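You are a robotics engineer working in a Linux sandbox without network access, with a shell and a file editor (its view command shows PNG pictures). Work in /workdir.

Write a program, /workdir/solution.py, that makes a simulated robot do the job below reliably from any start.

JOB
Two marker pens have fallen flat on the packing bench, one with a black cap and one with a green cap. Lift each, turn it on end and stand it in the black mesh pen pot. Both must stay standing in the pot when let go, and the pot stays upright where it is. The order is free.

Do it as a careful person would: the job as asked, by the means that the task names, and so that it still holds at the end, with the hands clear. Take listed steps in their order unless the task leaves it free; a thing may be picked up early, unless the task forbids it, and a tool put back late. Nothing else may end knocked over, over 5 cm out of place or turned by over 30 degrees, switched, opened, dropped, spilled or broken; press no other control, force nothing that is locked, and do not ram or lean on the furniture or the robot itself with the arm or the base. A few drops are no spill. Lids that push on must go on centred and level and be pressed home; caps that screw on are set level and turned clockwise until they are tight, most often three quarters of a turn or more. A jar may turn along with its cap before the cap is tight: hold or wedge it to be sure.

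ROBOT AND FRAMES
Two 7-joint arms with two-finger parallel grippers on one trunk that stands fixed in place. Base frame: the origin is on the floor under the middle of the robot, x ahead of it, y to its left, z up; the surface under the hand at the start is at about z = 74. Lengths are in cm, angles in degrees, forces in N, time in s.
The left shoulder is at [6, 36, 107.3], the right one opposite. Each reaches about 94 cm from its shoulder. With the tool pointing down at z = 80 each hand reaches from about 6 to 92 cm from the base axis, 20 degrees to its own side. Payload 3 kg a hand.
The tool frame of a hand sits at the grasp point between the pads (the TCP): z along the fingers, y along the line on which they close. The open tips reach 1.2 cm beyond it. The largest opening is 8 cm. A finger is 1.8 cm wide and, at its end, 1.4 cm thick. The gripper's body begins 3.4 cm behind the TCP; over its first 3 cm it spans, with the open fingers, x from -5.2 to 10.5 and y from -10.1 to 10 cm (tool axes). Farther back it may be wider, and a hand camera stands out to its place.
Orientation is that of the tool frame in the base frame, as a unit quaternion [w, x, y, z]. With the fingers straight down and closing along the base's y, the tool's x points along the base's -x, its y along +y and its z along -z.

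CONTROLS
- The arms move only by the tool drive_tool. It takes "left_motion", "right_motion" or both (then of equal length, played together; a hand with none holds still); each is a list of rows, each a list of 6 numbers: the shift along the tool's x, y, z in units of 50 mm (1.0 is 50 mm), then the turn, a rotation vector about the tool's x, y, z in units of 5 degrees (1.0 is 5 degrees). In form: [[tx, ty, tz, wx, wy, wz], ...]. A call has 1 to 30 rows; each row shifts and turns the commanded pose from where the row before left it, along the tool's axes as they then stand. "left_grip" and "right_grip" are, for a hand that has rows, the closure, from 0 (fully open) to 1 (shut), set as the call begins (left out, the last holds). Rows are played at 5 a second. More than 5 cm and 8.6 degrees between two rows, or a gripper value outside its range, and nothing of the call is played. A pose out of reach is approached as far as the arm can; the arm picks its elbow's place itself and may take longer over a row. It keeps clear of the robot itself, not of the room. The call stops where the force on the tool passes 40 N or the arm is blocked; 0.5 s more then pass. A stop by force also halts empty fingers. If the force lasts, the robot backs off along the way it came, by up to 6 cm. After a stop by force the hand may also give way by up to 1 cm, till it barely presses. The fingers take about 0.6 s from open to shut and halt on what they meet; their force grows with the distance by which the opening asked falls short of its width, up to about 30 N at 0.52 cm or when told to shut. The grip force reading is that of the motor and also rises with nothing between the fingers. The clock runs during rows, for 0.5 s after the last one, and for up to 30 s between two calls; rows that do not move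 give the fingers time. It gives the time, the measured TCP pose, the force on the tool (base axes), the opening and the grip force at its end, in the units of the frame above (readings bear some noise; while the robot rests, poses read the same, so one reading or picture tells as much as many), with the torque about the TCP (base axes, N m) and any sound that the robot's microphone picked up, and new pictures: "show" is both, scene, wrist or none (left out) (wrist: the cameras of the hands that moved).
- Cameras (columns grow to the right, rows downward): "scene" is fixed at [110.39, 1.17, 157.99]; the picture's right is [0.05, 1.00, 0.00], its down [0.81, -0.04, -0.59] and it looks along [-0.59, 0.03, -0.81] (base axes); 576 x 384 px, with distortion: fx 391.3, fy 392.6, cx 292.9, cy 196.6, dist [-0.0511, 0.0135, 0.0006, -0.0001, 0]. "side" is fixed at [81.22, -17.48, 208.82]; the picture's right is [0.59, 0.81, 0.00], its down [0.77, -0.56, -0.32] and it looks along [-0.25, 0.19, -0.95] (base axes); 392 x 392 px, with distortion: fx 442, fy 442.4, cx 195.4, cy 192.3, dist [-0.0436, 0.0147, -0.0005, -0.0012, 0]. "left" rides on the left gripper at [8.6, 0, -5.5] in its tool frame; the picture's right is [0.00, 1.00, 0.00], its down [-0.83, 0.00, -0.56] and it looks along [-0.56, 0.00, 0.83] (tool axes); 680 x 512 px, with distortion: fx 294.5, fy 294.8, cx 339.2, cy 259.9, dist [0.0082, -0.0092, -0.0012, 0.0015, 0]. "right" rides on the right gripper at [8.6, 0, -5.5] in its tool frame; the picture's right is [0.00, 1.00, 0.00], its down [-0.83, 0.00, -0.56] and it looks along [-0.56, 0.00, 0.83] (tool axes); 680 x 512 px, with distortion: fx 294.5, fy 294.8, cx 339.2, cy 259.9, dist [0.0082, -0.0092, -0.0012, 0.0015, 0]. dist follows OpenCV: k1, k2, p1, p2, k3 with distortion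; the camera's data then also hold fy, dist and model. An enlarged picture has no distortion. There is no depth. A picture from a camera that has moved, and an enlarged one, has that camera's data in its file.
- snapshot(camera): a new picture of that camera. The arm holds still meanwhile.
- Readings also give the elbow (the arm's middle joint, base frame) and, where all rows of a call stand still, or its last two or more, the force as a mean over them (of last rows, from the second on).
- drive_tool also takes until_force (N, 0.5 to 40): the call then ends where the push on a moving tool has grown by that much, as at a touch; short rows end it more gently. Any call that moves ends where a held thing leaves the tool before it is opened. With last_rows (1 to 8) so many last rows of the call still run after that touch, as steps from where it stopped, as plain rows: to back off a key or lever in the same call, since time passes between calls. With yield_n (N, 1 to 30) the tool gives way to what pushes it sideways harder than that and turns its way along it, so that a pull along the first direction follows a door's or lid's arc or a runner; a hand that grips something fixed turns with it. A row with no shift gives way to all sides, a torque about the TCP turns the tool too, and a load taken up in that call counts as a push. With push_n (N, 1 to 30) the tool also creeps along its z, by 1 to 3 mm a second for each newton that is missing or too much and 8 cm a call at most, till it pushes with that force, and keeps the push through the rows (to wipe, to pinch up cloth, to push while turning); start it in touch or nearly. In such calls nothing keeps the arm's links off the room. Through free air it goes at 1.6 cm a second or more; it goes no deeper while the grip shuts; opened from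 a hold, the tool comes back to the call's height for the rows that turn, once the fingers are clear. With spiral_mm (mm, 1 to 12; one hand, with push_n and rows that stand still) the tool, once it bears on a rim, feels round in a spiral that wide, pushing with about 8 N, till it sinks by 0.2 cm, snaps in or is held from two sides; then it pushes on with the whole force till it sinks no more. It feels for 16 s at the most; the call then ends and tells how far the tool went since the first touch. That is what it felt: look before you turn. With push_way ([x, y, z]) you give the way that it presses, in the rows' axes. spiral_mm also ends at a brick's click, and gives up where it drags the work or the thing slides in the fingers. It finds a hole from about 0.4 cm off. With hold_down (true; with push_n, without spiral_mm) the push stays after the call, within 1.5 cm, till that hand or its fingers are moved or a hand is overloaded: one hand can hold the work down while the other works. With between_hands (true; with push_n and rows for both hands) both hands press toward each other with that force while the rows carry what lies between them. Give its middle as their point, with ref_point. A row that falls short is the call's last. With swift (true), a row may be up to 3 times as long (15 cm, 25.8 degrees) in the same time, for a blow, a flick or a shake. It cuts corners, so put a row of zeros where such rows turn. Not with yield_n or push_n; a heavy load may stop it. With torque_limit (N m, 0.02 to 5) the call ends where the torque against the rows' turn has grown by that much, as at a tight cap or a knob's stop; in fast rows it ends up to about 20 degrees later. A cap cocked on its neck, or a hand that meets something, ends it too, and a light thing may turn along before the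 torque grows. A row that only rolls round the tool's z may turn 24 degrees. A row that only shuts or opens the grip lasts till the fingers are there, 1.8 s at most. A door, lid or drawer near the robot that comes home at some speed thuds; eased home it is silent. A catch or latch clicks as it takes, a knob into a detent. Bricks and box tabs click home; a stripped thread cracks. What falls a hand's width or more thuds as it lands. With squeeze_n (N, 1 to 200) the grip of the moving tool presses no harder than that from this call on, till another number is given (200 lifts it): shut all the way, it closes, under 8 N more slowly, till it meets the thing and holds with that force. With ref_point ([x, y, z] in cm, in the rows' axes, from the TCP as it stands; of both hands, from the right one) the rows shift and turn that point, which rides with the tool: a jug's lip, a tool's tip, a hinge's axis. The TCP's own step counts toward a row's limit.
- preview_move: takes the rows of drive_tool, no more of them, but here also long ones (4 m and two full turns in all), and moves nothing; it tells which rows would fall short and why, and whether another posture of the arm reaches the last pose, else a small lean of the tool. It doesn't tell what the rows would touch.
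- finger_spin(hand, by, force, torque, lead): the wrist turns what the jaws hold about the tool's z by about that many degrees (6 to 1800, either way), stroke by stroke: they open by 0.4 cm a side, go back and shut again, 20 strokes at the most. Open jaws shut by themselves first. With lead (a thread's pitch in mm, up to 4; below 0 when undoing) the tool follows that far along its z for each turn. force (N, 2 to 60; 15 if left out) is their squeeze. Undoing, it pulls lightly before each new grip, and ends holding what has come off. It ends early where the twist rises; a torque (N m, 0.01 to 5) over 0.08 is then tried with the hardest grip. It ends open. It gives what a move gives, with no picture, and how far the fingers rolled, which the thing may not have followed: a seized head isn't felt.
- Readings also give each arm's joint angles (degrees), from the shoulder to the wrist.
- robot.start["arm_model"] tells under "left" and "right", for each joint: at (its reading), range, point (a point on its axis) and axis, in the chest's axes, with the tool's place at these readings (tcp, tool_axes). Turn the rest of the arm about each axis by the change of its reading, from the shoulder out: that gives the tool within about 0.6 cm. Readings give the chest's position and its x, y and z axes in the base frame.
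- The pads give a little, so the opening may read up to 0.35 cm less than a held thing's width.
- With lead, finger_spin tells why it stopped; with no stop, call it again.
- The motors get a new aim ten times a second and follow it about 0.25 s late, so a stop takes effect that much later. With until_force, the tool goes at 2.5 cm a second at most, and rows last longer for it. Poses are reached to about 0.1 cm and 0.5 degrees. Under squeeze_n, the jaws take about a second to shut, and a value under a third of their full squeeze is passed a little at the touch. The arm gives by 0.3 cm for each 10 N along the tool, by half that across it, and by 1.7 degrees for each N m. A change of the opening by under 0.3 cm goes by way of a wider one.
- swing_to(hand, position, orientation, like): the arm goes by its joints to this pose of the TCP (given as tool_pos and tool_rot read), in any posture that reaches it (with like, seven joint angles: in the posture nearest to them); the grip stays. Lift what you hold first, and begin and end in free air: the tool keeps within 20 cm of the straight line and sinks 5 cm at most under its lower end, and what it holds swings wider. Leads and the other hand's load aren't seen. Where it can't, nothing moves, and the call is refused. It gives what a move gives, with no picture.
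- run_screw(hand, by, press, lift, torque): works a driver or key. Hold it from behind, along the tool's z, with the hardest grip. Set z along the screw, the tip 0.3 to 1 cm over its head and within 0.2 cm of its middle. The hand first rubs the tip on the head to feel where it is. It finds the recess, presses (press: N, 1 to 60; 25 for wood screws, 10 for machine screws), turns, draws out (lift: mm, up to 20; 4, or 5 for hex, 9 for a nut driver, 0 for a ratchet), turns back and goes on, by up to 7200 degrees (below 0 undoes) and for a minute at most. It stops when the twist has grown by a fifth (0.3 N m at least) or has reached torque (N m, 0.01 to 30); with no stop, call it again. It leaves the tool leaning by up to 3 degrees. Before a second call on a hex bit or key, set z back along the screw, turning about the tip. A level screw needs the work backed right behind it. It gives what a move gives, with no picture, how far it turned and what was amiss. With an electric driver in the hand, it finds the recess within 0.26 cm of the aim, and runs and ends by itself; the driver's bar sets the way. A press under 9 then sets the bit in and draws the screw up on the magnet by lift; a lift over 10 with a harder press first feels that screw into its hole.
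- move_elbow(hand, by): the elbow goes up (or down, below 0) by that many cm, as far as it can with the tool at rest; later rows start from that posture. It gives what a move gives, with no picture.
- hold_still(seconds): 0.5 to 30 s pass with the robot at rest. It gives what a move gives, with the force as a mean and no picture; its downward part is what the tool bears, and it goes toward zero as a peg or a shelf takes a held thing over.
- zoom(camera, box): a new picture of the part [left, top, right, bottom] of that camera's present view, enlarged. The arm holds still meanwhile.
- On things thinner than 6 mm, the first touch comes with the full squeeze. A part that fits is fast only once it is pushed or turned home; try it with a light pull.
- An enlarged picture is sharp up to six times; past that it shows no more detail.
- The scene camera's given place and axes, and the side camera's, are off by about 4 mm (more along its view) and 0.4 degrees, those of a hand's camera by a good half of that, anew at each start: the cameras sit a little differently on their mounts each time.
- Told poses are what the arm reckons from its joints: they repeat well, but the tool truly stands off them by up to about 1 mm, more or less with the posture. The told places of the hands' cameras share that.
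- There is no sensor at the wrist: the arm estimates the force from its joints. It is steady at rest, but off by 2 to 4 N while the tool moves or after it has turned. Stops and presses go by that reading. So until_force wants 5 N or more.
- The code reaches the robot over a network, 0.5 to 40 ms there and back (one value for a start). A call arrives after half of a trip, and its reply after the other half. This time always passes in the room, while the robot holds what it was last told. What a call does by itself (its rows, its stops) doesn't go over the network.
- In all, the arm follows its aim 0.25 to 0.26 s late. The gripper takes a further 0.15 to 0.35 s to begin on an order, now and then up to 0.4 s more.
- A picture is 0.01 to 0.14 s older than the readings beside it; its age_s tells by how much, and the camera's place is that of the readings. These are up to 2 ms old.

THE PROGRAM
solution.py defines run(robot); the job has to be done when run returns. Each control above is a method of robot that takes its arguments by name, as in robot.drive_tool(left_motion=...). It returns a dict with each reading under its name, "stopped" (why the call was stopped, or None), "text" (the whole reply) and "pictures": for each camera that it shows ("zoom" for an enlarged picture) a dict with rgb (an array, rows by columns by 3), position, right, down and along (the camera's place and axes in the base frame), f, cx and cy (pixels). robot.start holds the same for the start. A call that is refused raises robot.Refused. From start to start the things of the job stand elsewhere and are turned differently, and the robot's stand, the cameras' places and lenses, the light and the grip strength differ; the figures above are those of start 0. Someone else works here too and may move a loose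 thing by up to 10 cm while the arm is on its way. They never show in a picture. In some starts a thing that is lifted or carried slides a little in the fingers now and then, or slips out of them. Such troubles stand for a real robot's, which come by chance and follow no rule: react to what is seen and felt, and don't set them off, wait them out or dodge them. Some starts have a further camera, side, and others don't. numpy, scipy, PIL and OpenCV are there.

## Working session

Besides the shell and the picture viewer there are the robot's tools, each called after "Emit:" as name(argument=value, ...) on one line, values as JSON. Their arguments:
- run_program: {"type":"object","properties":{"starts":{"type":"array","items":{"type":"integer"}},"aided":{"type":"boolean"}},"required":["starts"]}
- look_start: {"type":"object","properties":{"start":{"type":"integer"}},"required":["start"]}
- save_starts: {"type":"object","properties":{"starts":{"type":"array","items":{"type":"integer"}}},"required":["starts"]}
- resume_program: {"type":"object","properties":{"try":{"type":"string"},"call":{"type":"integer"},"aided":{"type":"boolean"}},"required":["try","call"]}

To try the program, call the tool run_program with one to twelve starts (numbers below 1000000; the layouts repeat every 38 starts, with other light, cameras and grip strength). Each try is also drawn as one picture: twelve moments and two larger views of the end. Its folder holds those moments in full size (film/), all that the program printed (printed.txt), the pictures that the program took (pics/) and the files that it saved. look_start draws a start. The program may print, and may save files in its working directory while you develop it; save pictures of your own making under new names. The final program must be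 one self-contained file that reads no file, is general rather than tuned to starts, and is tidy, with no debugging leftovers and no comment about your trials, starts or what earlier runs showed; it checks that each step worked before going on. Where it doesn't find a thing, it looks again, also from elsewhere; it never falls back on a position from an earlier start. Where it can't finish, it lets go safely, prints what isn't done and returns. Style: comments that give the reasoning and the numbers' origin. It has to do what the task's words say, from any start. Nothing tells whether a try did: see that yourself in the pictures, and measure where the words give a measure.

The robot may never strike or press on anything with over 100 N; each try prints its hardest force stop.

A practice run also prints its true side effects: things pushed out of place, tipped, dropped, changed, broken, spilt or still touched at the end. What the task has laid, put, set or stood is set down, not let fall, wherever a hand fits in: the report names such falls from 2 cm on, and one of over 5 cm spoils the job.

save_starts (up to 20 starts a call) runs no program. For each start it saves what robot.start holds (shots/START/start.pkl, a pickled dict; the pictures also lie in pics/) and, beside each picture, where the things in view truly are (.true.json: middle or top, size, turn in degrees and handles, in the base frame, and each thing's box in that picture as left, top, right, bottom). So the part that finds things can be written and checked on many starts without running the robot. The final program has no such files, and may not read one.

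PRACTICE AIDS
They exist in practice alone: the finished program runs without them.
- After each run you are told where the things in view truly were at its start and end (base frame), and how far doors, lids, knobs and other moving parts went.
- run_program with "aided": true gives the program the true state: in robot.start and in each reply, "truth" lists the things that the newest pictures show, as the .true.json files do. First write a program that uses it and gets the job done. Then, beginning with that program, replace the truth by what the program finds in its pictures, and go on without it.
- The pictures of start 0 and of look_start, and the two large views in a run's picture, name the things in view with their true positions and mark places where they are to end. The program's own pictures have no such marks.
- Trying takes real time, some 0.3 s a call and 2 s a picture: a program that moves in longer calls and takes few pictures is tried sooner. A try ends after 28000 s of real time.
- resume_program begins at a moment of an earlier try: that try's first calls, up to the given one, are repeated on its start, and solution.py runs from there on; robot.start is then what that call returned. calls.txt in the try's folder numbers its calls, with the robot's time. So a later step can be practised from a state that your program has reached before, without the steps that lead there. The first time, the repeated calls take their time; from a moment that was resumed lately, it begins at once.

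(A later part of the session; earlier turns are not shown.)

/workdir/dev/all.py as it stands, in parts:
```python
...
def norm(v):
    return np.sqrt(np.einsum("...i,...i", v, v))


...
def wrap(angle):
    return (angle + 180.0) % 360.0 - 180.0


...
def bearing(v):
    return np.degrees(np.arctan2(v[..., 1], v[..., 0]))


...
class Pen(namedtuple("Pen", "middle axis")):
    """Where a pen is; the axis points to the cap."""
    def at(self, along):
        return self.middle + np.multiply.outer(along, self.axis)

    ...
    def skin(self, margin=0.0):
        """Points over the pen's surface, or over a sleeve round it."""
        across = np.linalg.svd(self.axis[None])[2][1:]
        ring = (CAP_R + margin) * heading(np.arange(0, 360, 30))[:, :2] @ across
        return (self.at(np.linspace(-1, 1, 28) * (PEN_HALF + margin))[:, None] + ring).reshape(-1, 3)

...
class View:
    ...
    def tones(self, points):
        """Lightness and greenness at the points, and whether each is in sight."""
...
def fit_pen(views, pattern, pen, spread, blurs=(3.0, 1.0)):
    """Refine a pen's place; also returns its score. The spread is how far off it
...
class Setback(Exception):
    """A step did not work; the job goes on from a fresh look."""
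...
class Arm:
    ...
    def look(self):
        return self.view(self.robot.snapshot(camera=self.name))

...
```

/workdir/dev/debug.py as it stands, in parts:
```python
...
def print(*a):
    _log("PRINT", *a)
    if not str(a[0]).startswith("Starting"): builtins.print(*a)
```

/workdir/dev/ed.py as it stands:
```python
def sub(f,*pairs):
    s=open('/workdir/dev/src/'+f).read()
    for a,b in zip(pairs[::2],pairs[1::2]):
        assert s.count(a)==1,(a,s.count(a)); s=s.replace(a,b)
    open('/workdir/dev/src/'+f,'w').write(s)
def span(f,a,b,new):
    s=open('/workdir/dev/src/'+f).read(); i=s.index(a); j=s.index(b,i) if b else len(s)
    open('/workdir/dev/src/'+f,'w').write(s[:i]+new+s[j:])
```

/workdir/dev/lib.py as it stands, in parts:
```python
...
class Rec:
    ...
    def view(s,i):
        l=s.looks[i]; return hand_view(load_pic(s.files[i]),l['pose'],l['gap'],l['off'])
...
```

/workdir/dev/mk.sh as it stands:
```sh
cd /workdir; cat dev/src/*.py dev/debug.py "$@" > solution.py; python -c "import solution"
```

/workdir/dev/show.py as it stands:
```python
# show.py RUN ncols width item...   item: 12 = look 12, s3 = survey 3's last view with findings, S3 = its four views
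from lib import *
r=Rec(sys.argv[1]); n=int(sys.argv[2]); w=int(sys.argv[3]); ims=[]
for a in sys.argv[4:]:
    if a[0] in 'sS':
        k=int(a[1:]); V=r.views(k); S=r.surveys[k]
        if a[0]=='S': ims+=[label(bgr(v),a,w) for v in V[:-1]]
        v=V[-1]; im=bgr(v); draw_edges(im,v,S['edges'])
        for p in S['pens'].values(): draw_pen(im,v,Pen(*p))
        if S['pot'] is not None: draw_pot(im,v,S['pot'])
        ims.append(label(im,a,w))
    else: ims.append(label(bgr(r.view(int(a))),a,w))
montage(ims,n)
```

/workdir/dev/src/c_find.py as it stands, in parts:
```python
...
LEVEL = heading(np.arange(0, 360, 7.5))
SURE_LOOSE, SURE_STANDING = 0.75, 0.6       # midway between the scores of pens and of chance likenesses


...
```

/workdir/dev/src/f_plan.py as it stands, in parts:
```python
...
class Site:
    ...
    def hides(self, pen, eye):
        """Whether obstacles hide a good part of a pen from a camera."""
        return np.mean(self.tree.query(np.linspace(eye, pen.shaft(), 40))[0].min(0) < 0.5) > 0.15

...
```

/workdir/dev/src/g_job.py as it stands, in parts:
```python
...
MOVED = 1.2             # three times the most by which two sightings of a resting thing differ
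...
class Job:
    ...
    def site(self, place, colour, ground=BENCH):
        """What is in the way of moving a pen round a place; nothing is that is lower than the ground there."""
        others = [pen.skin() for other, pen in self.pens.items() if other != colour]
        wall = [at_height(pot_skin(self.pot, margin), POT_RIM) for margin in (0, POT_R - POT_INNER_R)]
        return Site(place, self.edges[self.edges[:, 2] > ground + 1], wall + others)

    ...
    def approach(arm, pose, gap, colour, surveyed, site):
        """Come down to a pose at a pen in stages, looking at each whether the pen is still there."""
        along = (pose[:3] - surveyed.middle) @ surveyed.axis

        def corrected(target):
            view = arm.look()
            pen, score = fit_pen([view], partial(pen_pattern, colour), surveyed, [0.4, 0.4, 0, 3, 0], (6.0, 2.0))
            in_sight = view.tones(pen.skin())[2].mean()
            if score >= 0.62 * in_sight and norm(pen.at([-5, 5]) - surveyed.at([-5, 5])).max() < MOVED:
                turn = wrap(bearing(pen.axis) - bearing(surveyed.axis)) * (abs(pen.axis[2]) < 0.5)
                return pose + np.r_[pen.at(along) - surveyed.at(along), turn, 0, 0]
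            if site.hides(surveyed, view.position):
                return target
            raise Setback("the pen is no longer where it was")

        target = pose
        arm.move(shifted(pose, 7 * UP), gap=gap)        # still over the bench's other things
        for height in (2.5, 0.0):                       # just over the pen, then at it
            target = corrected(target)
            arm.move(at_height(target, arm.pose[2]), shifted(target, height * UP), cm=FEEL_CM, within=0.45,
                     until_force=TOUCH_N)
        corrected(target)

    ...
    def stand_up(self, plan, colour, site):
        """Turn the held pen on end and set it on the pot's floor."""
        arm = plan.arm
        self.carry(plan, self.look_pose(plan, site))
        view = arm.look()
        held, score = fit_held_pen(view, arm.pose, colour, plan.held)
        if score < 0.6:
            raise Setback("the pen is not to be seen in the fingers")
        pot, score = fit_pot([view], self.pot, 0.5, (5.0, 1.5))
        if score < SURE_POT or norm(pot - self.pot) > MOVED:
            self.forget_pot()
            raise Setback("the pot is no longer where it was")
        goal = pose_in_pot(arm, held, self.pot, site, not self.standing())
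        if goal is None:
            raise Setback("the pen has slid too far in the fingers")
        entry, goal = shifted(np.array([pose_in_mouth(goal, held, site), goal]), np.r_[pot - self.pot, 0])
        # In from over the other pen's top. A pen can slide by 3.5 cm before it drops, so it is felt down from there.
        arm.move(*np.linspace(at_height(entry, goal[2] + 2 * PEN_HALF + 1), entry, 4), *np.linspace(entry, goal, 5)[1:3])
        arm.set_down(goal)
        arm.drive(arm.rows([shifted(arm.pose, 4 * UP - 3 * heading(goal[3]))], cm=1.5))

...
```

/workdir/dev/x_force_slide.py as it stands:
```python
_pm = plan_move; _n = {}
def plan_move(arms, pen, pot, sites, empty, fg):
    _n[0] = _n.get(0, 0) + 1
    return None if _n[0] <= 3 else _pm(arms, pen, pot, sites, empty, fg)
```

Emit:
run_program(starts=[95,92,79,44], aided=true)

```text
start 95: the program ran to its end; ended at 241 s after 143 calls; force stops 0; side effects: none; picture: runs/019_start95/film.png
truly, at the start (base frame, cm): marker pen middle [80.3, 10.7, 74.9], turned -174.0 degrees; pot of pens top [80.5, -23.4, 74.4], turned 157.0 degrees; marker pen middle [80.5, -12.4, 74.9], turned -11.0 degrees; small box lid middle [70.9, 52.6, 79.5], turned to -0.0 degrees (shut 0.0, open 125.0); small box middle [73.0, 52.5, 77.5], turned -92.0 degrees; pen pot middle [80.5, -23.4, 78.9], turned 157.0 degrees
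truly, at the end (base frame, cm): marker pen middle [82.5, -23.2, 81.1], turned 13.0 degrees; pot of pens top [80.5, -23.4, 74.4], turned 157.0 degrees; marker pen middle [78.7, -23.5, 81.1], turned 4.0 degrees; tare button middle [65.5, -62.0, 77.7], slid to -0.0 (shut 0.0, open 0.3); small box lid middle [70.9, 52.6, 79.5], turned to -0.0 degrees (shut 0.0, open 125.0); small box middle [73.0, 52.5, 77.5], turned -92.0 degrees
truly, parts that move: small box lid turns from 0 (shut) to 125 (open) degrees: -0 at the start, -0 to -0 on the way, -0 at the end; tare button slides from 0 (shut) to 3 (open) mm: -0 at the start, -0 to -0 on the way, -0 at the end
Both pens stand in the pot.

start 92: the program ran to its end; ended at 244 s after 146 calls; force stops 0; side effects: none; picture: runs/019_start92/film.png
truly, at the start (base frame, cm): marker pen middle [68.5, 40.3, 74.9], turned -139.0 degrees; pot of pens top [76.4, 23.9, 74.4], turned -123.0 degrees; marker pen middle [83.8, -19.6, 74.9], turned 177.0 degrees; pen pot middle [76.4, 23.9, 78.9], turned -123.0 degrees
truly, at the end (base frame, cm): marker pen middle [78.3, 23.5, 81.1], turned -6.0 degrees; pot of pens top [76.4, 23.9, 74.4], turned -123.0 degrees; marker pen middle [74.6, 23.0, 81.1], turned 45.0 degrees; tare button middle [70.5, -57.0, 77.7], slid to -0.0 (shut 0.0, open 0.3); small box lid middle [75.9, 57.6, 79.5], turned to -0.0 degrees (shut 0.0, open 125.0)
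truly, parts that move: tare button slides from 0 (shut) to 3 (open) mm: -0 at the start, -0 to -0 on the way, -0 at the end; small box lid turns from 0 (shut) to 125 (open) degrees: -0 at the start, -0 to -0 on the way, -0 at the end; emergency stop slides from 0 (shut) to 8 (open) mm: 0 at the start, 0 to 0 on the way, 0 at the end; belt speed dial turns from 0 (shut) to 90 (open) degrees: 45 at the start, 45 to 45 on the way, 45 at the end
Both pens stand in the pot.

start 79: the program ran to its end; ended at 203 s after 128 calls; force stops 0; side effects: none; picture: runs/019_start79/film.png
truly, at the start (base frame, cm): marker pen middle [72.3, -17.8, 74.9], turned -82.0 degrees; pot of pens top [82.1, -30.1, 74.4], turned 165.0 degrees; marker pen middle [54.8, -43.2, 74.9], turned -135.0 degrees; tare button middle [70.5, -62.0, 77.7], slid to -0.0 (shut 0.0, open 0.3)
truly, at the end (base frame, cm): marker pen middle [84.1, -29.7, 81.1], turned -174.0 degrees; pot of pens top [82.1, -30.1, 74.4], turned 165.0 degrees; marker pen middle [80.0, -30.3, 81.1], turned 8.0 degrees; tare button middle [70.5, -62.0, 77.7], slid to -0.0 (shut 0.0, open 0.3)
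truly, parts that move: tare button slides from 0 (shut) to 3 (open) mm: -0 at the start, -0 to -0 on the way, -0 at the end
Both pens stand in the pot.

start 44: the program ran to its end; ended at 285 s after 178 calls; force stops 0; side effects: none; picture: runs/019_start44/film.png
truly, at the start (base frame, cm): marker pen middle [55.8, 28.6, 74.9], turned -22.0 degrees; pot of pens top [80.0, 3.9, 74.4], turned -105.0 degrees; marker pen middle [87.2, -12.2, 74.9], turned -173.0 degrees; small box lid middle [80.9, 52.6, 79.5], turned to -0.0 degrees (shut 0.0, open 125.0); pen pot middle [80.0, 3.9, 78.9], turned -105.0 degrees; small box middle [83.1, 52.5, 77.5], turned -92.0 degrees; tare button middle [75.5, -62.0, 77.7], slid to -0.0 (shut 0.0, open 0.3)
truly, at the end (base frame, cm): marker pen middle [80.9, 3.4, 81.1], turned 36.0 degrees; pot of pens top [80.0, 3.9, 74.4], turned -105.0 degrees; marker pen middle [78.0, 3.7, 81.1], turned 25.0 degrees
truly, parts that move: small box lid turns from 0 (shut) to 125 (open) degrees: -0 at the start, -0 to -0 on the way, -0 at the end; tare button slides from 0 (shut) to 3 (open) mm: -0 at the start, -0 to -0 on the way, -0 at the end
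Both pens stand in the pot.
```

```bash
cd /workdir && python dev/brief.py '019*'; for r in runs/019*; do echo $r; grep -A32 "> slide" $r/log.txt | grep "> slide\|survey ->\|force on" | sed 's/ q \[[^]]*\]//; s/survey ->.*||//' | cut -c1-150; done
```

```text
019_start44 s s s SLIDE s s SLIDE L moved s L slip@carry s L s s R(-33,4.3) s OK
019_start79 s s s SLIDE s s R s s R s OK
019_start92 s s SLIDE s SLIDE s s SLIDE L s s R s OK
019_start95 s s s SLIDE SLIDE s s SLIDE R s s R s OK
runs/019_start44
  45.1   > slide green right [ 90.15 -12.19  77.29 186.86 -42.     0.  ] [ 78.23 -13.63  77.29 186.86 -42.     0.  ]
  87.4    mar[55.8, 28.6, 74.9]y-22t0 mar[75.4, -13.6, 74.9]y-173t0 pen[80.0, 3.9, 78.9]y-105t0
  99.1   > slide green left [  78.4   -13.48   77.29 -203.38  -42.      0.  ] [  66.48  -14.86   77.29 -203.38  -42.      0.  ]
runs/019_start79
  48.0   > slide black left [ 71.68 -12.2   77.27 -82.98  25.     0.  ] [ 70.21  -0.29  77.27 -82.98  25.     0.  ]
  82.3    mar[72.3, -17.8, 74.9]y-82t0 mar[54.8, -43.2, 74.9]y-135t0 pen[82.1, -30.1, 78.9]y165t0
runs/019_start92
  34.8   > slide green right [ 89.8  -20.15  77.29 176.41 -42.     0.  ] [ 77.82 -19.4   77.29 176.41 -42.     0.  ]
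  63.1    mar[68.5, 40.3, 74.9]y-139t0 mar[83.8, -19.6, 74.9]y177t0 pen[76.4, 23.9, 78.9]y-123t0
  63.1   > slide black left [ 73.    44.37  77.29 -94.06 -30.     0.  ] [ 63.94  36.5   77.29 -94.06 -30.     0.  ]
  93.8    mar[68.5, 40.3, 74.9]y-139t0 mar[83.8, -19.6, 74.9]y177t0
 107.5   > slide green right [ 89.78 -20.17  77.29 176.03 -42.     0.  ] [ 77.81 -19.34  77.29 176.03 -42.     0.  ]
runs/019_start95
  50.6   > slide green left [ 74.98 -11.4   77.27 -10.58  25.     0.  ] [ 63.19  -9.2   77.27 -10.58  25.     0.  ]
  68.3   > slide black left [  86.16   11.2    77.29 -174.2   -42.      0.  ] [  74.22    9.98   77.29 -174.2   -42.      0.  ]
  99.4    mar[80.3, 10.7, 74.9]y-174t0 mar[76.4, -7.8, 74.9]y-6t0 pen[80.5, -23.4, 78.9]y157t0
 112.5   > slide green left [70.43 -7.2  77.   -7.13  0.    0.  ] [58.53 -5.72 77.   -7.13  0.    0.  ]
```

```bash
cd /workdir && for r in runs/019_start{79,92,95}; do echo $r; sed -n '/> slide/,/! move_pen/p' $r/log.txt | grep "> slide\|! slide\|drive . \(30\|9\|10\|11\) " | sed 's/ q \[[^]]*\]//' | cut -c1-150; done
```

```text
runs/019_start79
  48.0   > slide black left [ 71.68 -12.2   77.27 -82.98  25.     0.  ] [ 70.21  -0.29  77.27 -82.98  25.     0.  ]
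  70.9       . drive l 9 [71.65, -12.06, 77.73] gap 0.0 29.2 F [-1.1, -0.3, 1.3]  
  70.9   ! slide Setback('the pen is no longer where it was')
runs/019_start92
  34.8   > slide green right [ 89.8  -20.15  77.29 176.41 -42.     0.  ] [ 77.82 -19.4   77.29 176.41 -42.     0.  ]
  49.4   ! slide Setback('the pen is no longer where it was')
  63.1   > slide black left [ 73.    44.37  77.29 -94.06 -30.     0.  ] [ 63.94  36.5   77.29 -94.06 -30.     0.  ]
  80.3       . drive l 10 [73.03, 44.39, 77.75] gap 0.0 19.9 F [-0.5, 0.3, 1.3]  
  80.3   ! slide Setback('the pen is no longer where it was')
 107.5   > slide green right [ 89.78 -20.17  77.29 176.03 -42.     0.  ] [ 77.81 -19.34  77.29 176.03 -42.     0.  ]
 123.6   ! slide Setback('the pen is no longer where it was')
runs/019_start95
  50.6   > slide green left [ 74.98 -11.4   77.27 -10.58  25.     0.  ] [ 63.19  -9.2   77.27 -10.58  25.     0.  ]
  68.3   ! slide Setback('the pen is no longer where it was')
  68.3   > slide black left [  86.16   11.2    77.29 -174.2   -42.      0.  ] [  74.22    9.98   77.29 -174.2   -42.      0.  ]
  85.0       . drive l 10 [86.18, 11.26, 77.85] gap 0.0 18.0 F [0.0, -0.5, -1.5]  
  85.0   ! slide Setback('the pen is no longer where it was')
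 112.5   > slide green left [70.43 -7.2  77.   -7.13  0.    0.  ] [58.53 -5.72 77.   -7.13  0.    0.  ]
 120.9   ! slide Setback('the pen is no longer where it was')
```

```bash
cd /workdir/dev && cat > t_appr.py <<'E'
from lib import *
for pat in sys.argv[1:]:
  out=[]
  for d in sorted(glob.glob('/workdir/runs/'+pat)):
    r=Rec(d.split('/')[-1])
    for i,l in enumerate(r.looks):
        if not l['by'].startswith('corrected'): continue
        S=[s for s in r.surveys if s['last']<=i][-1]
        col,p=min(S['pens'].items(),key=lambda kv:norm(kv[1][0][:2]-l['pose'][:2])); p=Pen(*p)
        T=[t for t in l['truth'] if t['name']=='marker pen']; mv=min([norm(np.array(t['centre'])-p.middle) for t in T]+[99])
        v=r.view(i); q,sc=fit_pen([v],partial(pen_pattern,col),p,[0.4,0.4,0,3,0],(6.0,2.0)); ins=v.tones(p.skin())[2].mean()
        out.append((mv>1,l['gap']<1,ins,sc,norm(q.at([-5,5])-p.at([-5,5])).max(),mv))
  o=np.array(out,float)
  for m in (0,1):
    for g in (0,1):
        x=o[(o[:,0]==m)&(o[:,1]==g)]
        if len(x)>30: print(pat,'moved',m,'shut',g,len(x),np.percentile(x[:,2:5],[0,5,50,100],axis=0).T.tolist())
        else: print(pat,'moved',m,'shut',g,' | '.join(f'{a:.2f} {b:.2f} {c:.1f}' for a,b,c in x[np.argsort(x[:,2]),2:5]))
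E
python t_appr.py '014*' '019*'
```

```text
014* moved 0 shut 0 166 [[0.48214285714285715, 0.9657738095238095, 1.0, 1.0], [0.5015967693676551, 0.7429923879053066, 0.983100637793541, 1.097255825996399], [0.02274169870408179, 0.04532808620219455, 0.15336138430562107, 0.4039901691289997]]
014* moved 0 shut 1 
014* moved 1 shut 0 1.00 -0.23 1.1 | 1.00 0.15 2.5 | 1.00 -0.10 1.7 | 1.00 0.20 4.6 | 1.00 0.87 3.8 | 1.00 -0.13 0.2 | 1.00 0.80 0.4 | 1.00 0.81 0.4 | 1.00 0.80 0.3 | 1.00 0.43 1.7
014* moved 1 shut 1 
019* moved 0 shut 0 1.00 0.99 0.1 | 1.00 1.00 0.1 | 1.00 0.97 0.3 | 1.00 0.99 0.1 | 1.00 0.99 0.1 | 1.00 0.96 0.1 | 1.00 1.03 0.2 | 1.00 0.98 0.2 | 1.00 0.93 0.2 | 1.00 1.01 0.2 | 1.00 0.95 0.2 | 1.00 0.92 0.2 | 1.00 1.00 0.1 | 1.00 1.01 0.1 | 1.00 0.93 0.1 | 1.00 1.06 0.1 | 1.00 0.99 0.1 | 1.00 0.96 0.1 | 1.00 1.04 0.2 | 1.00 0.96 0.1 | 1.00 0.89 0.1 | 1.00 1.07 0.0 | 1.00 1.00 0.1 | 1.00 0.93 0.1 | 1.00 1.02 0.2 | 1.00 0.96 0.3 | 1.00 0.92 0.2
019* moved 0 shut 1 0.07 0.56 1.3 | 0.11 0.05 0.8 | 0.14 0.06 0.2 | 0.14 0.07 0.2 | 0.15 0.10 0.2 | 0.21 0.18 0.7 | 0.23 0.14 0.2 | 0.23 0.19 0.2 | 0.23 0.16 0.2 | 0.27 0.70 0.2 | 0.27 0.22 0.2 | 0.28 0.70 0.2 | 0.32 0.23 0.4 | 0.37 0.80 0.3 | 0.39 0.22 0.3 | 0.46 0.77 0.4 | 0.63 0.88 0.1 | 0.68 0.36 0.4 | 0.91 0.95 0.2 | 1.00 1.04 0.2 | 1.00 0.86 0.2
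019* moved 1 shut 0 1.00 0.15 2.5
019* moved 1 shut 1 0.93 -0.20 3.9
```

```bash
cd /workdir/dev && python - <<'E'
from ed import *
span('g_job.py','        def corrected(target)','        target = pose\n','''        def corrected(target):
            view = arm.look()
            if view.tones(surveyed.skin())[2].mean() < 0.8 or site.hides(surveyed, view.position):
                return target                           # too little of it can be seen from here to tell
            pen, score = fit_pen([view], partial(pen_pattern, colour), surveyed, [0.4, 0.4, 0, 3, 0], (6.0, 2.0))
            if score < SURE_EXPECTED or norm(pen.at([-5, 5]) - surveyed.at([-5, 5])).max() > MOVED:
                raise Setback("the pen is no longer where it was")
            turn = wrap(bearing(pen.axis) - bearing(surveyed.axis)) * (abs(pen.axis[2]) < 0.5)
            return pose + np.r_[pen.at(along) - surveyed.at(along), turn, 0, 0]

''')
sub('g_job.py','''        if score < 0.6:
            raise Setback("the pen is not to be''','''        if score < SURE_EXPECTED:
            raise Setback("the pen is not to be''')
sub('c_find.py','''SURE_LOOSE, SURE_STANDING = 0.75, 0.6       # midway between the scores of pens and of chance likenesses
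''','''# Scores midway between those of pens and of chance likenesses, which are the
# higher the more places are tried: anywhere, in the pot, or in one expected place.
SURE_LOOSE, SURE_STANDING, SURE_EXPECTED = 0.75, 0.6, 0.6
''')
E
sh mk.sh dev/x_force_slide.py
```

```text
(no output)
```

Emit:
run_program(starts=[95,92,79], aided=true)

```text
start 95: the program ran to its end; ended at 267 s after 154 calls; force stops 0; side effects: none; picture: runs/020_start95/film.png
truly, at the start (base frame, cm): marker pen middle [80.3, 10.7, 74.9], turned -174.0 degrees; pot of pens top [80.5, -23.4, 74.4], turned 157.0 degrees; marker pen middle [80.5, -12.4, 74.9], turned -11.0 degrees; small box lid middle [70.9, 52.6, 79.5], turned to -0.0 degrees (shut 0.0, open 125.0); small box middle [73.0, 52.5, 77.5], turned -92.0 degrees; pen pot middle [80.5, -23.4, 78.9], turned 157.0 degrees
truly, at the end (base frame, cm): marker pen middle [82.6, -23.3, 81.1], turned 10.0 degrees; pot of pens top [80.5, -23.4, 74.4], turned 157.0 degrees; marker pen middle [78.5, -23.9, 81.1], turned 12.0 degrees; tare button middle [65.5, -62.0, 77.7], slid to -0.0 (shut 0.0, open 0.3); small box lid middle [70.9, 52.6, 79.5], turned to -0.0 degrees (shut 0.0, open 125.0); small box middle [73.0, 52.5, 77.5], turned -92.0 degrees
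truly, parts that move: small box lid turns from 0 (shut) to 125 (open) degrees: -0 at the start, -0 to -0 on the way, -0 at the end; tare button slides from 0 (shut) to 3 (open) mm: -0 at the start, -0 to -0 on the way, -0 at the end
Both pens stand in the pot.

start 92: the program ran to its end; ended at 269 s after 165 calls; force stops 0; side effects: none; picture: runs/020_start92/film.png
truly, at the start (base frame, cm): marker pen middle [68.5, 40.3, 74.9], turned -139.0 degrees; pot of pens top [76.4, 23.9, 74.4], turned -123.0 degrees; marker pen middle [83.8, -19.6, 74.9], turned 177.0 degrees; pen pot middle [76.4, 23.9, 78.9], turned -123.0 degrees
truly, at the end (base frame, cm): marker pen middle [78.4, 23.7, 81.1], turned 169.0 degrees; pot of pens top [76.4, 23.9, 74.4], turned -123.0 degrees; marker pen middle [74.4, 23.1, 81.1], turned 44.0 degrees; tare button middle [70.5, -57.0, 77.7], slid to -0.0 (shut 0.0, open 0.3); small box lid middle [75.9, 57.6, 79.5], turned to -0.0 degrees (shut 0.0, open 125.0)
truly, parts that move: tare button slides from 0 (shut) to 3 (open) mm: -0 at the start, -0 to -0 on the way, -0 at the end; small box lid turns from 0 (shut) to 125 (open) degrees: -0 at the start, -0 to -0 on the way, -0 at the end; emergency stop slides from 0 (shut) to 8 (open) mm: 0 at the start, 0 to 0 on the way, 0 at the end; belt speed dial turns from 0 (shut) to 90 (open) degrees: 45 at the start, 45 to 45 on the way, 45 at the end
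Both pens stand in the pot.

start 79: the program ran to its end; ended at 248 s after 168 calls; force stops 0; side effects: none; picture: runs/020_start79/film.png
truly, at the start (base frame, cm): marker pen middle [72.3, -17.8, 74.9], turned -82.0 degrees; pot of pens top [82.1, -30.1, 74.4], turned 165.0 degrees; marker pen middle [54.8, -43.2, 74.9], turned -135.0 degrees; tare button middle [70.5, -62.0, 77.7], slid to -0.0 (shut 0.0, open 0.3)
truly, at the end (base frame, cm): marker pen middle [84.2, -29.6, 81.1], turned -175.0 degrees; pot of pens top [82.1, -30.1, 74.4], turned 165.0 degrees; marker pen middle [80.2, -30.0, 81.1], turned -55.0 degrees; tare button middle [70.5, -62.0, 77.7], slid to -0.0 (shut 0.0, open 0.3)
truly, parts that move: tare button slides from 0 (shut) to 3 (open) mm: -0 at the start, -0 to -0 on the way, -0 at the end
Both pens stand in the pot.
```

```bash
cd /workdir && python dev/brief.py '020*'; for r in runs/020*; do echo $r; grep -A32 "> slide" $r/log.txt | grep "> slide\|survey ->\|force on\|! slide" | sed 's/ q \[[^]]*\]//; s/survey ->.*||//' | cut -c1-150; done; sh dev/mk.sh
```

```text
020_start79 s s s SLIDE s s R s s R slip@carry s R slip@carry s R s OK
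020_start92 s s SLIDE s SLIDE s s s SLIDE L s s R s OK
020_start95 s s s SLIDE SLIDE s s SLIDE R s s R s OK
runs/020_start79
  45.5   > slide black left [ 71.67 -12.19  77.27 -82.66  25.     0.  ] [ 70.14  -0.29  77.27 -82.66  25.     0.  ]
  63.5   ! slide Setback('the pen is no longer where it was')
  74.5    mar[72.4, -23.6, 74.9]y-83t0 mar[54.8, -43.2, 74.9]y-135t0 pen[82.1, -30.1, 78.9]y165t0
runs/020_start92
  33.4   > slide green right [ 89.8  -20.2   77.29 176.13 -42.     0.  ] [ 77.82 -19.39  77.29 176.13 -42.     0.  ]
  71.2    mar[68.5, 40.3, 74.9]y-139t0 mar[91.4, -15.9, 74.9]y175t0 pen[76.4, 23.9, 78.9]y-123t0
  71.2   > slide black left [ 73.03  44.38  77.29 -94.04 -30.     0.  ] [ 63.97  36.52  77.29 -94.04 -30.     0.  ]
 107.5    mar[59.5, 32.5, 74.9]y-139t0 mar[91.4, -15.9, 74.9]y175t0
 129.0   > slide green right [ 91.5  -16.08  77.29 174.29 -42.     0.  ] [ 79.56 -14.88  77.29 174.29 -42.     0.  ]
runs/020_start95
  50.3   > slide green left [ 74.96 -11.4   77.27 -10.46  25.     0.  ] [ 63.16  -9.22  77.27 -10.46  25.     0.  ]
  79.2   > slide black left [  86.17   11.18   77.29 -174.24  -42.      0.  ] [  74.23    9.97   77.29 -174.24  -42.      0.  ]
 116.6    mar[68.5, 9.5, 74.9]y-174t0 mar[68.7, -10.2, 74.9]y-11t0 pen[80.5, -23.4, 78.9]y157t0
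 130.6   > slide green left [ 62.3   -9.    77.19 -10.93 -15.     0.  ] [ 51.99  -7.01  77.19 -10.93 -15.     0.  ]
```

Emit:
run_program(starts=[381,384,385,386,388,390,392,394,395,397,398,399], aided=true)

```text
start 381: the program ran to its end; ended at 242 s after 164 calls; force stops 0; side effects: none; picture: runs/021_start381/film.png
truly, at the start (base frame, cm): marker pen middle [84.5, 2.1, 74.9], turned 131.0 degrees; pot of pens top [91.7, -22.2, 74.4], turned 68.0 degrees; marker pen middle [49.6, -55.7, 74.9], turned -70.0 degrees; relay box middle [74.0, 54.1, 76.0], turned -82.0 degrees; sensor box middle [72.5, 67.1, 75.5], turned -96.0 degrees; small box lid middle [75.9, 35.7, 79.5], turned to -0.0 degrees (shut 0.0, open 125.0); tare button middle [70.5, -62.0, 77.7], slid to -0.0 (shut 0.0, open 0.3); small box middle [78.0, 35.6, 77.5], turned -92.0 degrees
truly, at the end (base frame, cm): marker pen middle [89.0, -21.8, 81.1], turned 76.0 degrees; pot of pens top [91.5, -22.2, 74.4], turned 68.0 degrees; marker pen middle [93.5, -22.0, 81.1], turned 9.0 degrees; tare button middle [70.5, -62.0, 77.7], slid to -0.0 (shut 0.0, open 0.3); relay box middle [74.0, 54.1, 76.0], turned -82.0 degrees
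truly, parts that move: small box lid turns from 0 (shut) to 125 (open) degrees: -0 at the start, -0 to -0 on the way, -0 at the end; tare button slides from 0 (shut) to 3 (open) mm: -0 at the start, -0 to -0 on the way, -0 at the end
Both pens stand in the pot.

start 384: the program ran to its end; ended at 167 s after 108 calls; force stops 0; side effects: none; picture: runs/021_start384/film.png
truly, at the start (base frame, cm): marker pen middle [74.7, 8.3, 74.9], turned 164.0 degrees; pot of pens top [68.6, -18.4, 74.4], turned -164.0 degrees; marker pen middle [54.2, -28.0, 74.9], turned -116.0 degrees; pen pot middle [68.6, -18.4, 78.9], turned -164.0 degrees; tare button middle [65.5, -57.0, 77.7], slid to -0.0 (shut 0.0, open 0.3); parcel scale middle [81.8, -49.5, 77.0], turned -90.0 degrees
truly, at the end (base frame, cm): marker pen middle [66.6, -19.3, 81.1], turned 46.0 degrees; pot of pens top [68.6, -18.4, 74.4], turned -164.0 degrees; marker pen middle [70.6, -18.0, 81.1], turned 17.0 degrees; tare button middle [65.5, -57.0, 77.7], slid to -0.0 (shut 0.0, open 0.3); small box lid middle [70.9, 57.6, 79.5], turned to -0.0 degrees (shut 0.0, open 125.0); small box middle [73.0, 57.5, 77.5], turned -92.0 degrees
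truly, parts that move: tare button slides from 0 (shut) to 3 (open) mm: -0 at the start, -0 to -0 on the way, -0 at the end; small box lid turns from 0 (shut) to 125 (open) degrees: -0 at the start, -0 to -0 on the way, -0 at the end
Both pens stand in the pot.

start 385: the program ran to its end; ended at 164 s after 110 calls; force stops 0; side effects: none; picture: runs/021_start385/film.png
truly, at the start (base frame, cm): marker pen middle [50.2, 12.7, 74.9], turned -105.0 degrees; pot of pens top [84.4, -2.8, 74.4], turned -169.0 degrees; marker pen middle [55.3, -21.0, 74.9], turned 62.0 degrees; small box lid middle [70.9, 42.6, 79.5], turned to -0.0 degrees (shut 0.0, open 125.0); tare button middle [65.5, -52.0, 77.7], slid to -0.0 (shut 0.0, open 0.3); small box middle [73.0, 42.5, 77.5], turned -92.0 degrees; pen pot middle [84.4, -2.8, 78.9], turned -169.0 degrees; parcel scale middle [81.8, -44.5, 77.0], turned -90.0 degrees
truly, at the end (base frame, cm): marker pen middle [81.9, -2.8, 81.1], turned -22.0 degrees; pot of pens top [84.4, -2.8, 74.4], turned -169.0 degrees; marker pen middle [86.4, -2.1, 81.1], turned 24.0 degrees; tare button middle [65.5, -52.0, 77.7], slid to -0.0 (shut 0.0, open 0.3); small box lid middle [70.9, 42.6, 79.5], turned to -0.0 degrees (shut 0.0, open 125.0); relay box middle [69.0, 61.0, 76.0], turned -82.0 degrees; small box middle [73.0, 42.5, 77.5], turned -92.0 degrees
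truly, parts that move: small box lid turns from 0 (shut) to 125 (open) degrees: -0 at the start, -0 to -0 on the way, -0 at the end; tare button slides from 0 (shut) to 3 (open) mm: -0 at the start, -0 to -0 on the way, -0 at the end
Both pens stand in the pot.

start 386: the program ran to its end; ended at 179 s after 120 calls; force stops 0; side effects: none; picture: runs/021_start386/film.png
truly, at the start (base frame, cm): marker pen middle [55.8, 28.6, 74.9], turned -22.0 degrees; pot of pens top [80.0, 3.9, 74.4], turned -105.0 degrees; marker pen middle [87.2, -12.2, 74.9], turned -173.0 degrees; pen pot middle [80.0, 3.9, 78.9], turned -105.0 degrees; small box lid middle [80.9, 52.6, 79.5], turned to -0.0 degrees (shut 0.0, open 125.0)
truly, at the end (base frame, cm): marker pen middle [77.7, 4.1, 81.1], turned -38.0 degrees; pot of pens top [80.0, 3.9, 74.4], turned -105.0 degrees; marker pen middle [81.8, 4.6, 81.1], turned 28.0 degrees
truly, parts that move: small box lid turns from 0 (shut) to 125 (open) degrees: -0 at the start, -0 to -0 on the way, -0 at the end
Both pens stand in the pot.

start 388: the program ran to its end; ended at 181 s after 122 calls; force stops 0; side effects: none; picture: runs/021_start388/film.png
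truly, at the start (base frame, cm): marker pen middle [61.6, 28.8, 74.9], turned -75.0 degrees; pot of pens top [69.3, -17.9, 74.4], turned -52.0 degrees; marker pen middle [56.7, -31.0, 74.9], turned -137.0 degrees; pen pot middle [69.3, -17.9, 78.9], turned -52.0 degrees; small box lid middle [75.9, 52.6, 79.5], turned to -0.0 degrees (shut 0.0, open 125.0); small box middle [78.1, 52.5, 77.5], turned -92.0 degrees; tare button middle [70.5, -62.0, 77.7], slid to -0.0 (shut 0.0, open 0.3)
truly, at the end (base frame, cm): marker pen middle [67.2, -17.0, 81.1], turned -35.0 degrees; pot of pens top [69.3, -17.9, 74.4], turned -52.0 degrees; marker pen middle [71.4, -17.5, 81.1], turned -171.0 degrees; tare button middle [70.5, -62.0, 77.7], slid to -0.0 (shut 0.0, open 0.3); small box lid middle [75.9, 52.6, 79.5], turned to -0.0 degrees (shut 0.0, open 125.0)
truly, parts that move: small box lid turns from 0 (shut) to 125 (open) degrees: -0 at the start, -0 to -0 on the way, -0 at the end; tare button slides from 0 (shut) to 3 (open) mm: -0 at the start, -0 to -0 on the way, -0 at the end
Both pens stand in the pot.

start 390: the program ran to its end; ended at 146 s after 91 calls; force stops 0; side effects: none; picture: runs/021_start390/film.png
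truly, at the start (base frame, cm): marker pen middle [74.6, -10.8, 74.9], turned 172.0 degrees; pot of pens top [80.7, -29.7, 74.4], turned 90.0 degrees; marker pen middle [53.0, -34.7, 74.9], turned -80.0 degrees
truly, at the end (base frame, cm): marker pen middle [78.7, -30.1, 81.1], turned 8.0 degrees; pot of pens top [80.7, -29.7, 74.4], turned 90.0 degrees; marker pen middle [82.7, -29.8, 81.1], turned 3.0 degrees
truly, parts that move: tare button slides from 0 (shut) to 3 (open) mm: -0 at the start, -0 to -0 on the way, -0 at the end
Both pens stand in the pot.

start 392: the program ran to its end; ended at 149 s after 95 calls; force stops 0; side effects: none; picture: runs/021_start392/film.png
truly, at the start (base frame, cm): marker pen middle [66.9, 16.1, 74.9], turned -160.0 degrees; pot of pens top [84.8, -2.6, 74.4], turned 70.0 degrees; marker pen middle [49.2, -14.2, 74.9], turned -110.0 degrees; small box lid middle [70.9, 46.1, 79.5], turned to -0.0 degrees (shut 0.0, open 125.0); small box middle [73.1, 46.0, 77.5], turned -92.0 degrees; tare button middle [65.5, -52.0, 77.7], slid to -0.0 (shut 0.0, open 0.3); parcel scale middle [81.7, -44.5, 77.0], turned -90.0 degrees
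truly, at the end (base frame, cm): marker pen middle [82.7, -2.3, 81.1], turned -21.0 degrees; pot of pens top [84.8, -2.6, 74.4], turned 70.0 degrees; marker pen middle [86.7, -1.8, 81.1], turned -159.0 degrees; tare button middle [65.5, -52.0, 77.7], slid to -0.0 (shut 0.0, open 0.3); small box lid middle [70.9, 46.1, 79.5], turned to -0.0 degrees (shut 0.0, open 125.0); small box middle [73.1, 46.0, 77.5], turned -92.0 degrees; relay box middle [69.0, 64.5, 76.0], turned -82.0 degrees
truly, parts that move: small box lid turns from 0 (shut) to 125 (open) degrees: -0 at the start, -0 to -0 on the way, -0 at the end; tare button slides from 0 (shut) to 3 (open) mm: -0 at the start, -0 to -0 on the way, -0 at the end
Both pens stand in the pot.

start 394: the program ran to its end; ended at 188 s after 123 calls; force stops 0; side effects: none; picture: runs/021_start394/film.png
truly, at the start (base frame, cm): marker pen middle [40.5, 23.9, 74.9], turned 104.0 degrees; pot of pens top [84.2, -21.4, 74.4], turned 8.0 degrees; marker pen middle [69.4, -19.2, 74.9], turned -155.0 degrees; pen pot middle [84.2, -21.4, 78.9], turned 8.0 degrees; tare button middle [65.5, -62.0, 77.7], slid to -0.0 (shut 0.0, open 0.3); small box lid middle [70.9, 52.6, 79.5], turned to -0.0 degrees (shut 0.0, open 125.0); parcel scale middle [81.7, -54.5, 77.0], turned -90.0 degrees
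truly, at the end (base frame, cm): marker pen middle [82.2, -21.8, 81.1], turned 7.0 degrees; pot of pens top [84.2, -21.4, 74.4], turned 8.0 degrees; marker pen middle [86.3, -21.3, 81.1], turned 9.0 degrees; tare button middle [65.5, -62.0, 77.7], slid to -0.0 (shut 0.0, open 0.3); small box lid middle [70.9, 52.6, 79.5], turned to -0.0 degrees (shut 0.0, open 125.0); small box middle [73.1, 52.5, 77.5], turned -92.0 degrees
truly, parts that move: tare button slides from 0 (shut) to 3 (open) mm: -0 at the start, -0 to -0 on the way, -0 at the end; small box lid turns from 0 (shut) to 125 (open) degrees: -0 at the start, -0 to -0 on the way, -0 at the end
Both pens stand in the pot.

start 395: the program ran to its end; ended at 167 s after 109 calls; force stops 0; side effects: none; picture: runs/021_start395/film.png
truly, at the start (base frame, cm): marker pen middle [66.9, 16.5, 74.9], turned -165.0 degrees; pot of pens top [81.8, -18.8, 74.4], turned -137.0 degrees; marker pen middle [55.2, -26.7, 74.9], turned -111.0 degrees; small box lid middle [75.9, 41.5, 79.5], turned to -0.0 degrees (shut 0.0, open 125.0); tare button middle [70.5, -57.0, 77.7], slid to -0.0 (shut 0.0, open 0.3); small box middle [78.0, 41.4, 77.5], turned -92.0 degrees
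truly, at the end (base frame, cm): marker pen middle [79.9, -19.5, 81.1], turned 16.0 degrees; pot of pens top [81.8, -18.8, 74.4], turned -137.0 degrees; marker pen middle [83.9, -18.2, 81.1], turned -167.0 degrees; tare button middle [70.5, -57.0, 77.7], slid to -0.0 (shut 0.0, open 0.3); small box lid middle [75.9, 41.5, 79.5], turned to -0.0 degrees (shut 0.0, open 125.0)
truly, parts that move: small box lid turns from 0 (shut) to 125 (open) degrees: -0 at the start, -0 to -0 on the way, -0 at the end; tare button slides from 0 (shut) to 3 (open) mm: -0 at the start, -0 to -0 on the way, -0 at the end
Both pens stand in the pot.

start 397: the program ran to its end; ended at 155 s after 95 calls; force stops 0; side effects: none; picture: runs/021_start397/film.png
truly, at the start (base frame, cm): marker pen middle [74.1, 17.6, 74.9], turned -169.0 degrees; pot of pens top [70.2, -26.2, 74.4], turned -94.0 degrees; marker pen middle [54.2, -42.9, 74.9], turned -158.0 degrees; pen pot middle [70.2, -26.2, 78.9], turned -94.0 degrees; tare button middle [65.5, -62.0, 77.7], slid to -0.0 (shut 0.0, open 0.3); parcel scale middle [81.7, -54.5, 77.0], turned -90.0 degrees
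truly, at the end (base frame, cm): marker pen middle [68.0, -25.5, 81.1], turned -40.0 degrees; pot of pens top [70.2, -26.2, 74.4], turned -94.0 degrees; marker pen middle [72.2, -26.0, 81.1], turned 10.0 degrees; tare button middle [65.5, -62.0, 77.7], slid to -0.0 (shut 0.0, open 0.3); small box lid middle [70.9, 52.6, 79.5], turned to -0.0 degrees (shut 0.0, open 125.0); small box middle [73.1, 52.5, 77.5], turned -92.0 degrees
truly, parts that move: tare button slides from 0 (shut) to 3 (open) mm: -0 at the start, -0 to -0 on the way, -0 at the end; small box lid turns from 0 (shut) to 125 (open) degrees: -0 at the start, -0 to -0 on the way, -0 at the end
Both pens stand in the pot.

start 398: the program ran to its end; ended at 374 s after 195 calls; force stops 0; side effects: none; picture: runs/021_start398/film.png
truly, at the start (base frame, cm): marker pen middle [65.7, 23.7, 74.9], turned 67.0 degrees; pot of pens top [75.0, -15.2, 74.4], turned 78.0 degrees; marker pen middle [64.7, -28.5, 74.9], turned -10.0 degrees; tare button middle [65.5, -57.0, 77.7], slid to -0.0 (shut 0.0, open 0.3); pen pot middle [75.0, -15.2, 78.9], turned 78.0 degrees; parcel scale middle [81.7, -49.5, 77.0], turned -90.0 degrees; small box lid middle [70.9, 57.6, 79.5], turned to -0.0 degrees (shut 0.0, open 125.0)
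truly, at the end (base frame, cm): marker pen middle [73.0, -14.5, 81.1], turned -40.0 degrees; pot of pens top [75.0, -15.2, 74.4], turned 78.0 degrees; marker pen middle [76.4, -13.7, 81.1], turned -139.0 degrees; tare button middle [65.5, -57.0, 77.7], slid to -0.0 (shut 0.0, open 0.3); small box lid middle [70.9, 57.6, 79.5], turned to -0.0 degrees (shut 0.0, open 125.0); small box middle [73.1, 57.5, 77.5], turned -92.0 degrees
truly, parts that move: tare button slides from 0 (shut) to 3 (open) mm: -0 at the start, -0 to -0 on the way, -0 at the end; small box lid turns from 0 (shut) to 125 (open) degrees: -0 at the start, -0 to -0 on the way, -0 at the end
Both pens stand in the pot.

start 399: the program ran to its end; ended at 156 s after 94 calls; force stops 0; side effects: none; picture: runs/021_start399/film.png
truly, at the start (base frame, cm): marker pen middle [80.3, 10.7, 74.9], turned -174.0 degrees; pot of pens top [80.5, -23.4, 74.4], turned 157.0 degrees; marker pen middle [80.5, -12.4, 74.9], turned -11.0 degrees; pen pot middle [80.5, -23.4, 78.9], turned 157.0 degrees; tare button middle [65.5, -62.0, 77.7], slid to -0.0 (shut 0.0, open 0.3); small box lid middle [70.9, 52.6, 79.5], turned to -0.0 degrees (shut 0.0, open 125.0); parcel scale middle [81.7, -54.5, 77.0], turned -90.0 degrees; small box middle [73.1, 52.5, 77.5], turned -92.0 degrees
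truly, at the end (base frame, cm): marker pen middle [78.7, -24.1, 81.1], turned 12.0 degrees; pot of pens top [80.5, -23.4, 74.4], turned 157.0 degrees; marker pen middle [82.6, -23.0, 81.1], turned -173.0 degrees; tare button middle [65.5, -62.0, 77.7], slid to -0.0 (shut 0.0, open 0.3); small box lid middle [70.9, 52.6, 79.5], turned to -0.0 degrees (shut 0.0, open 125.0); small box middle [73.1, 52.5, 77.5], turned -92.0 degrees
truly, parts that move: tare button slides from 0 (shut) to 3 (open) mm: -0 at the start, -0 to -0 on the way, -0 at the end; small box lid turns from 0 (shut) to 125 (open) degrees: -0 at the start, -0 to -0 on the way, -0 at the end
Both pens stand in the pot.
```

```bash
cd /workdir && python dev/brief.py '021*'
```

```text
021_start381 s s s R s L-relay(16,4.3) s L-relay(16,4.3) s R slip@carry s R moved s R s OK
021_start384 s s s R moved s R s R s OK
021_start385 s s s R moved s R s L s OK
021_start386 s s s R s L moved s s L s OK
021_start388 s s s R(-42,5.2) moved s s R s L s OK
021_start390 s s s R s R s OK
021_start392 s s s R s L s OK
021_start394 s s s R(-33,4.3) s R moved s s R s OK
021_start395 s s s R moved s R s R s OK
021_start397 s s s R(-42,5.2) s L s OK
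021_start398 s s s R(-33,4.3) touch@lay [lay: the pen is not to be seen in the fingers] s R(-33,4.3) [lay: the pen is not to be seen in the fingers] s R(-33,4.3) [lay: the pen is not to be seen in the fingers] s R(-33,4.3) [lay: the pen is not to be seen in the fingers] s R(-33,4.3) s L s OK
021_start399 s s s R s R s OK
```

```bash
cd /workdir/dev && grep -B1 "fit_held_pen" ../runs/021_start398/log.txt | cut -c1-110; grep -h "fit_held_pen" ../runs/0{14,19,20,21}*/log.txt | sed 's/.*), \(.*\)) .*/\1/' | sort | head -24 | tr '\n' ' '; python show.py 021_start398 3 560 $(grep -B1 "fit_held_pen" ../runs/021_start398/log.txt | grep look | awk '{print $3}' | sed -n '1p;5p;6p')
```

```text
  71.1       look 17 mar[65.7, 23.7, 74.9]y67t0 mar[65.1, -14.3, 96.2]y-139t66 pen[75.0, -15.2, 78.9]y78t0
  71.1     fit_held_pen  -> (Pen([2.2  0.11 5.83] yaw-0 rise62), 0.56) [0.1s] 
--
 123.8       look 25 mar[65.7, 23.7, 74.9]y67t0 mar[65.3, -14.2, 96.2]y-138t66 pen[75.0, -15.2, 78.9]y78t0
 123.8     fit_held_pen  -> (Pen([2.15 0.1  5.84] yaw-0 rise62), 0.55) [0.1s] 
--
 178.4       look 33 mar[65.7, 23.7, 74.9]y67t0 mar[65.2, -14.2, 96.2]y-138t65 pen[75.0, -15.2, 78.9]y78t0
 178.4     fit_held_pen  -> (Pen([2.21 0.11 5.85] yaw-0 rise62), 0.56) [0.1s] 
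--
 234.1       look 41 mar[65.7, 23.7, 74.9]y67t0 mar[65.2, -14.3, 96.2]y-138t66 pen[75.0, -15.2, 78.9]y78t0
 234.1     fit_held_pen  -> (Pen([2.22 0.15 5.86] yaw0 rise62), 0.57) [0.1s] 
--
 288.2       look 49 mar[65.7, 23.7, 74.9]y67t0 mar[65.3, -14.2, 96.0]y-138t66 pen[75.0, -15.2, 78.9]y78t0
 288.2     fit_held_pen  -> (Pen([ 3.19 -0.07  2.93] yaw-0 rise31), 0.77) [0.1s] 
--
 339.4       look 59 mar[62.9, -15.7, 96.1]y140t75 mar[76.4, -13.7, 81.1]y-139t77 pen[75.0, -15.2, 78.9]y78t0
 339.4     fit_held_pen  -> (Pen([2.67 0.05 3.28] yaw-0 rise41), 0.85) [0.1s] 
0.55 0.56 0.56 0.57 0.77 0.85 0.87 0.89 0.89 0.89 0.90 0.90 0.90 0.90 0.90 0.90 0.91 0.91 0.91 0.91 0.91 0.92 0.92 0.92 
```

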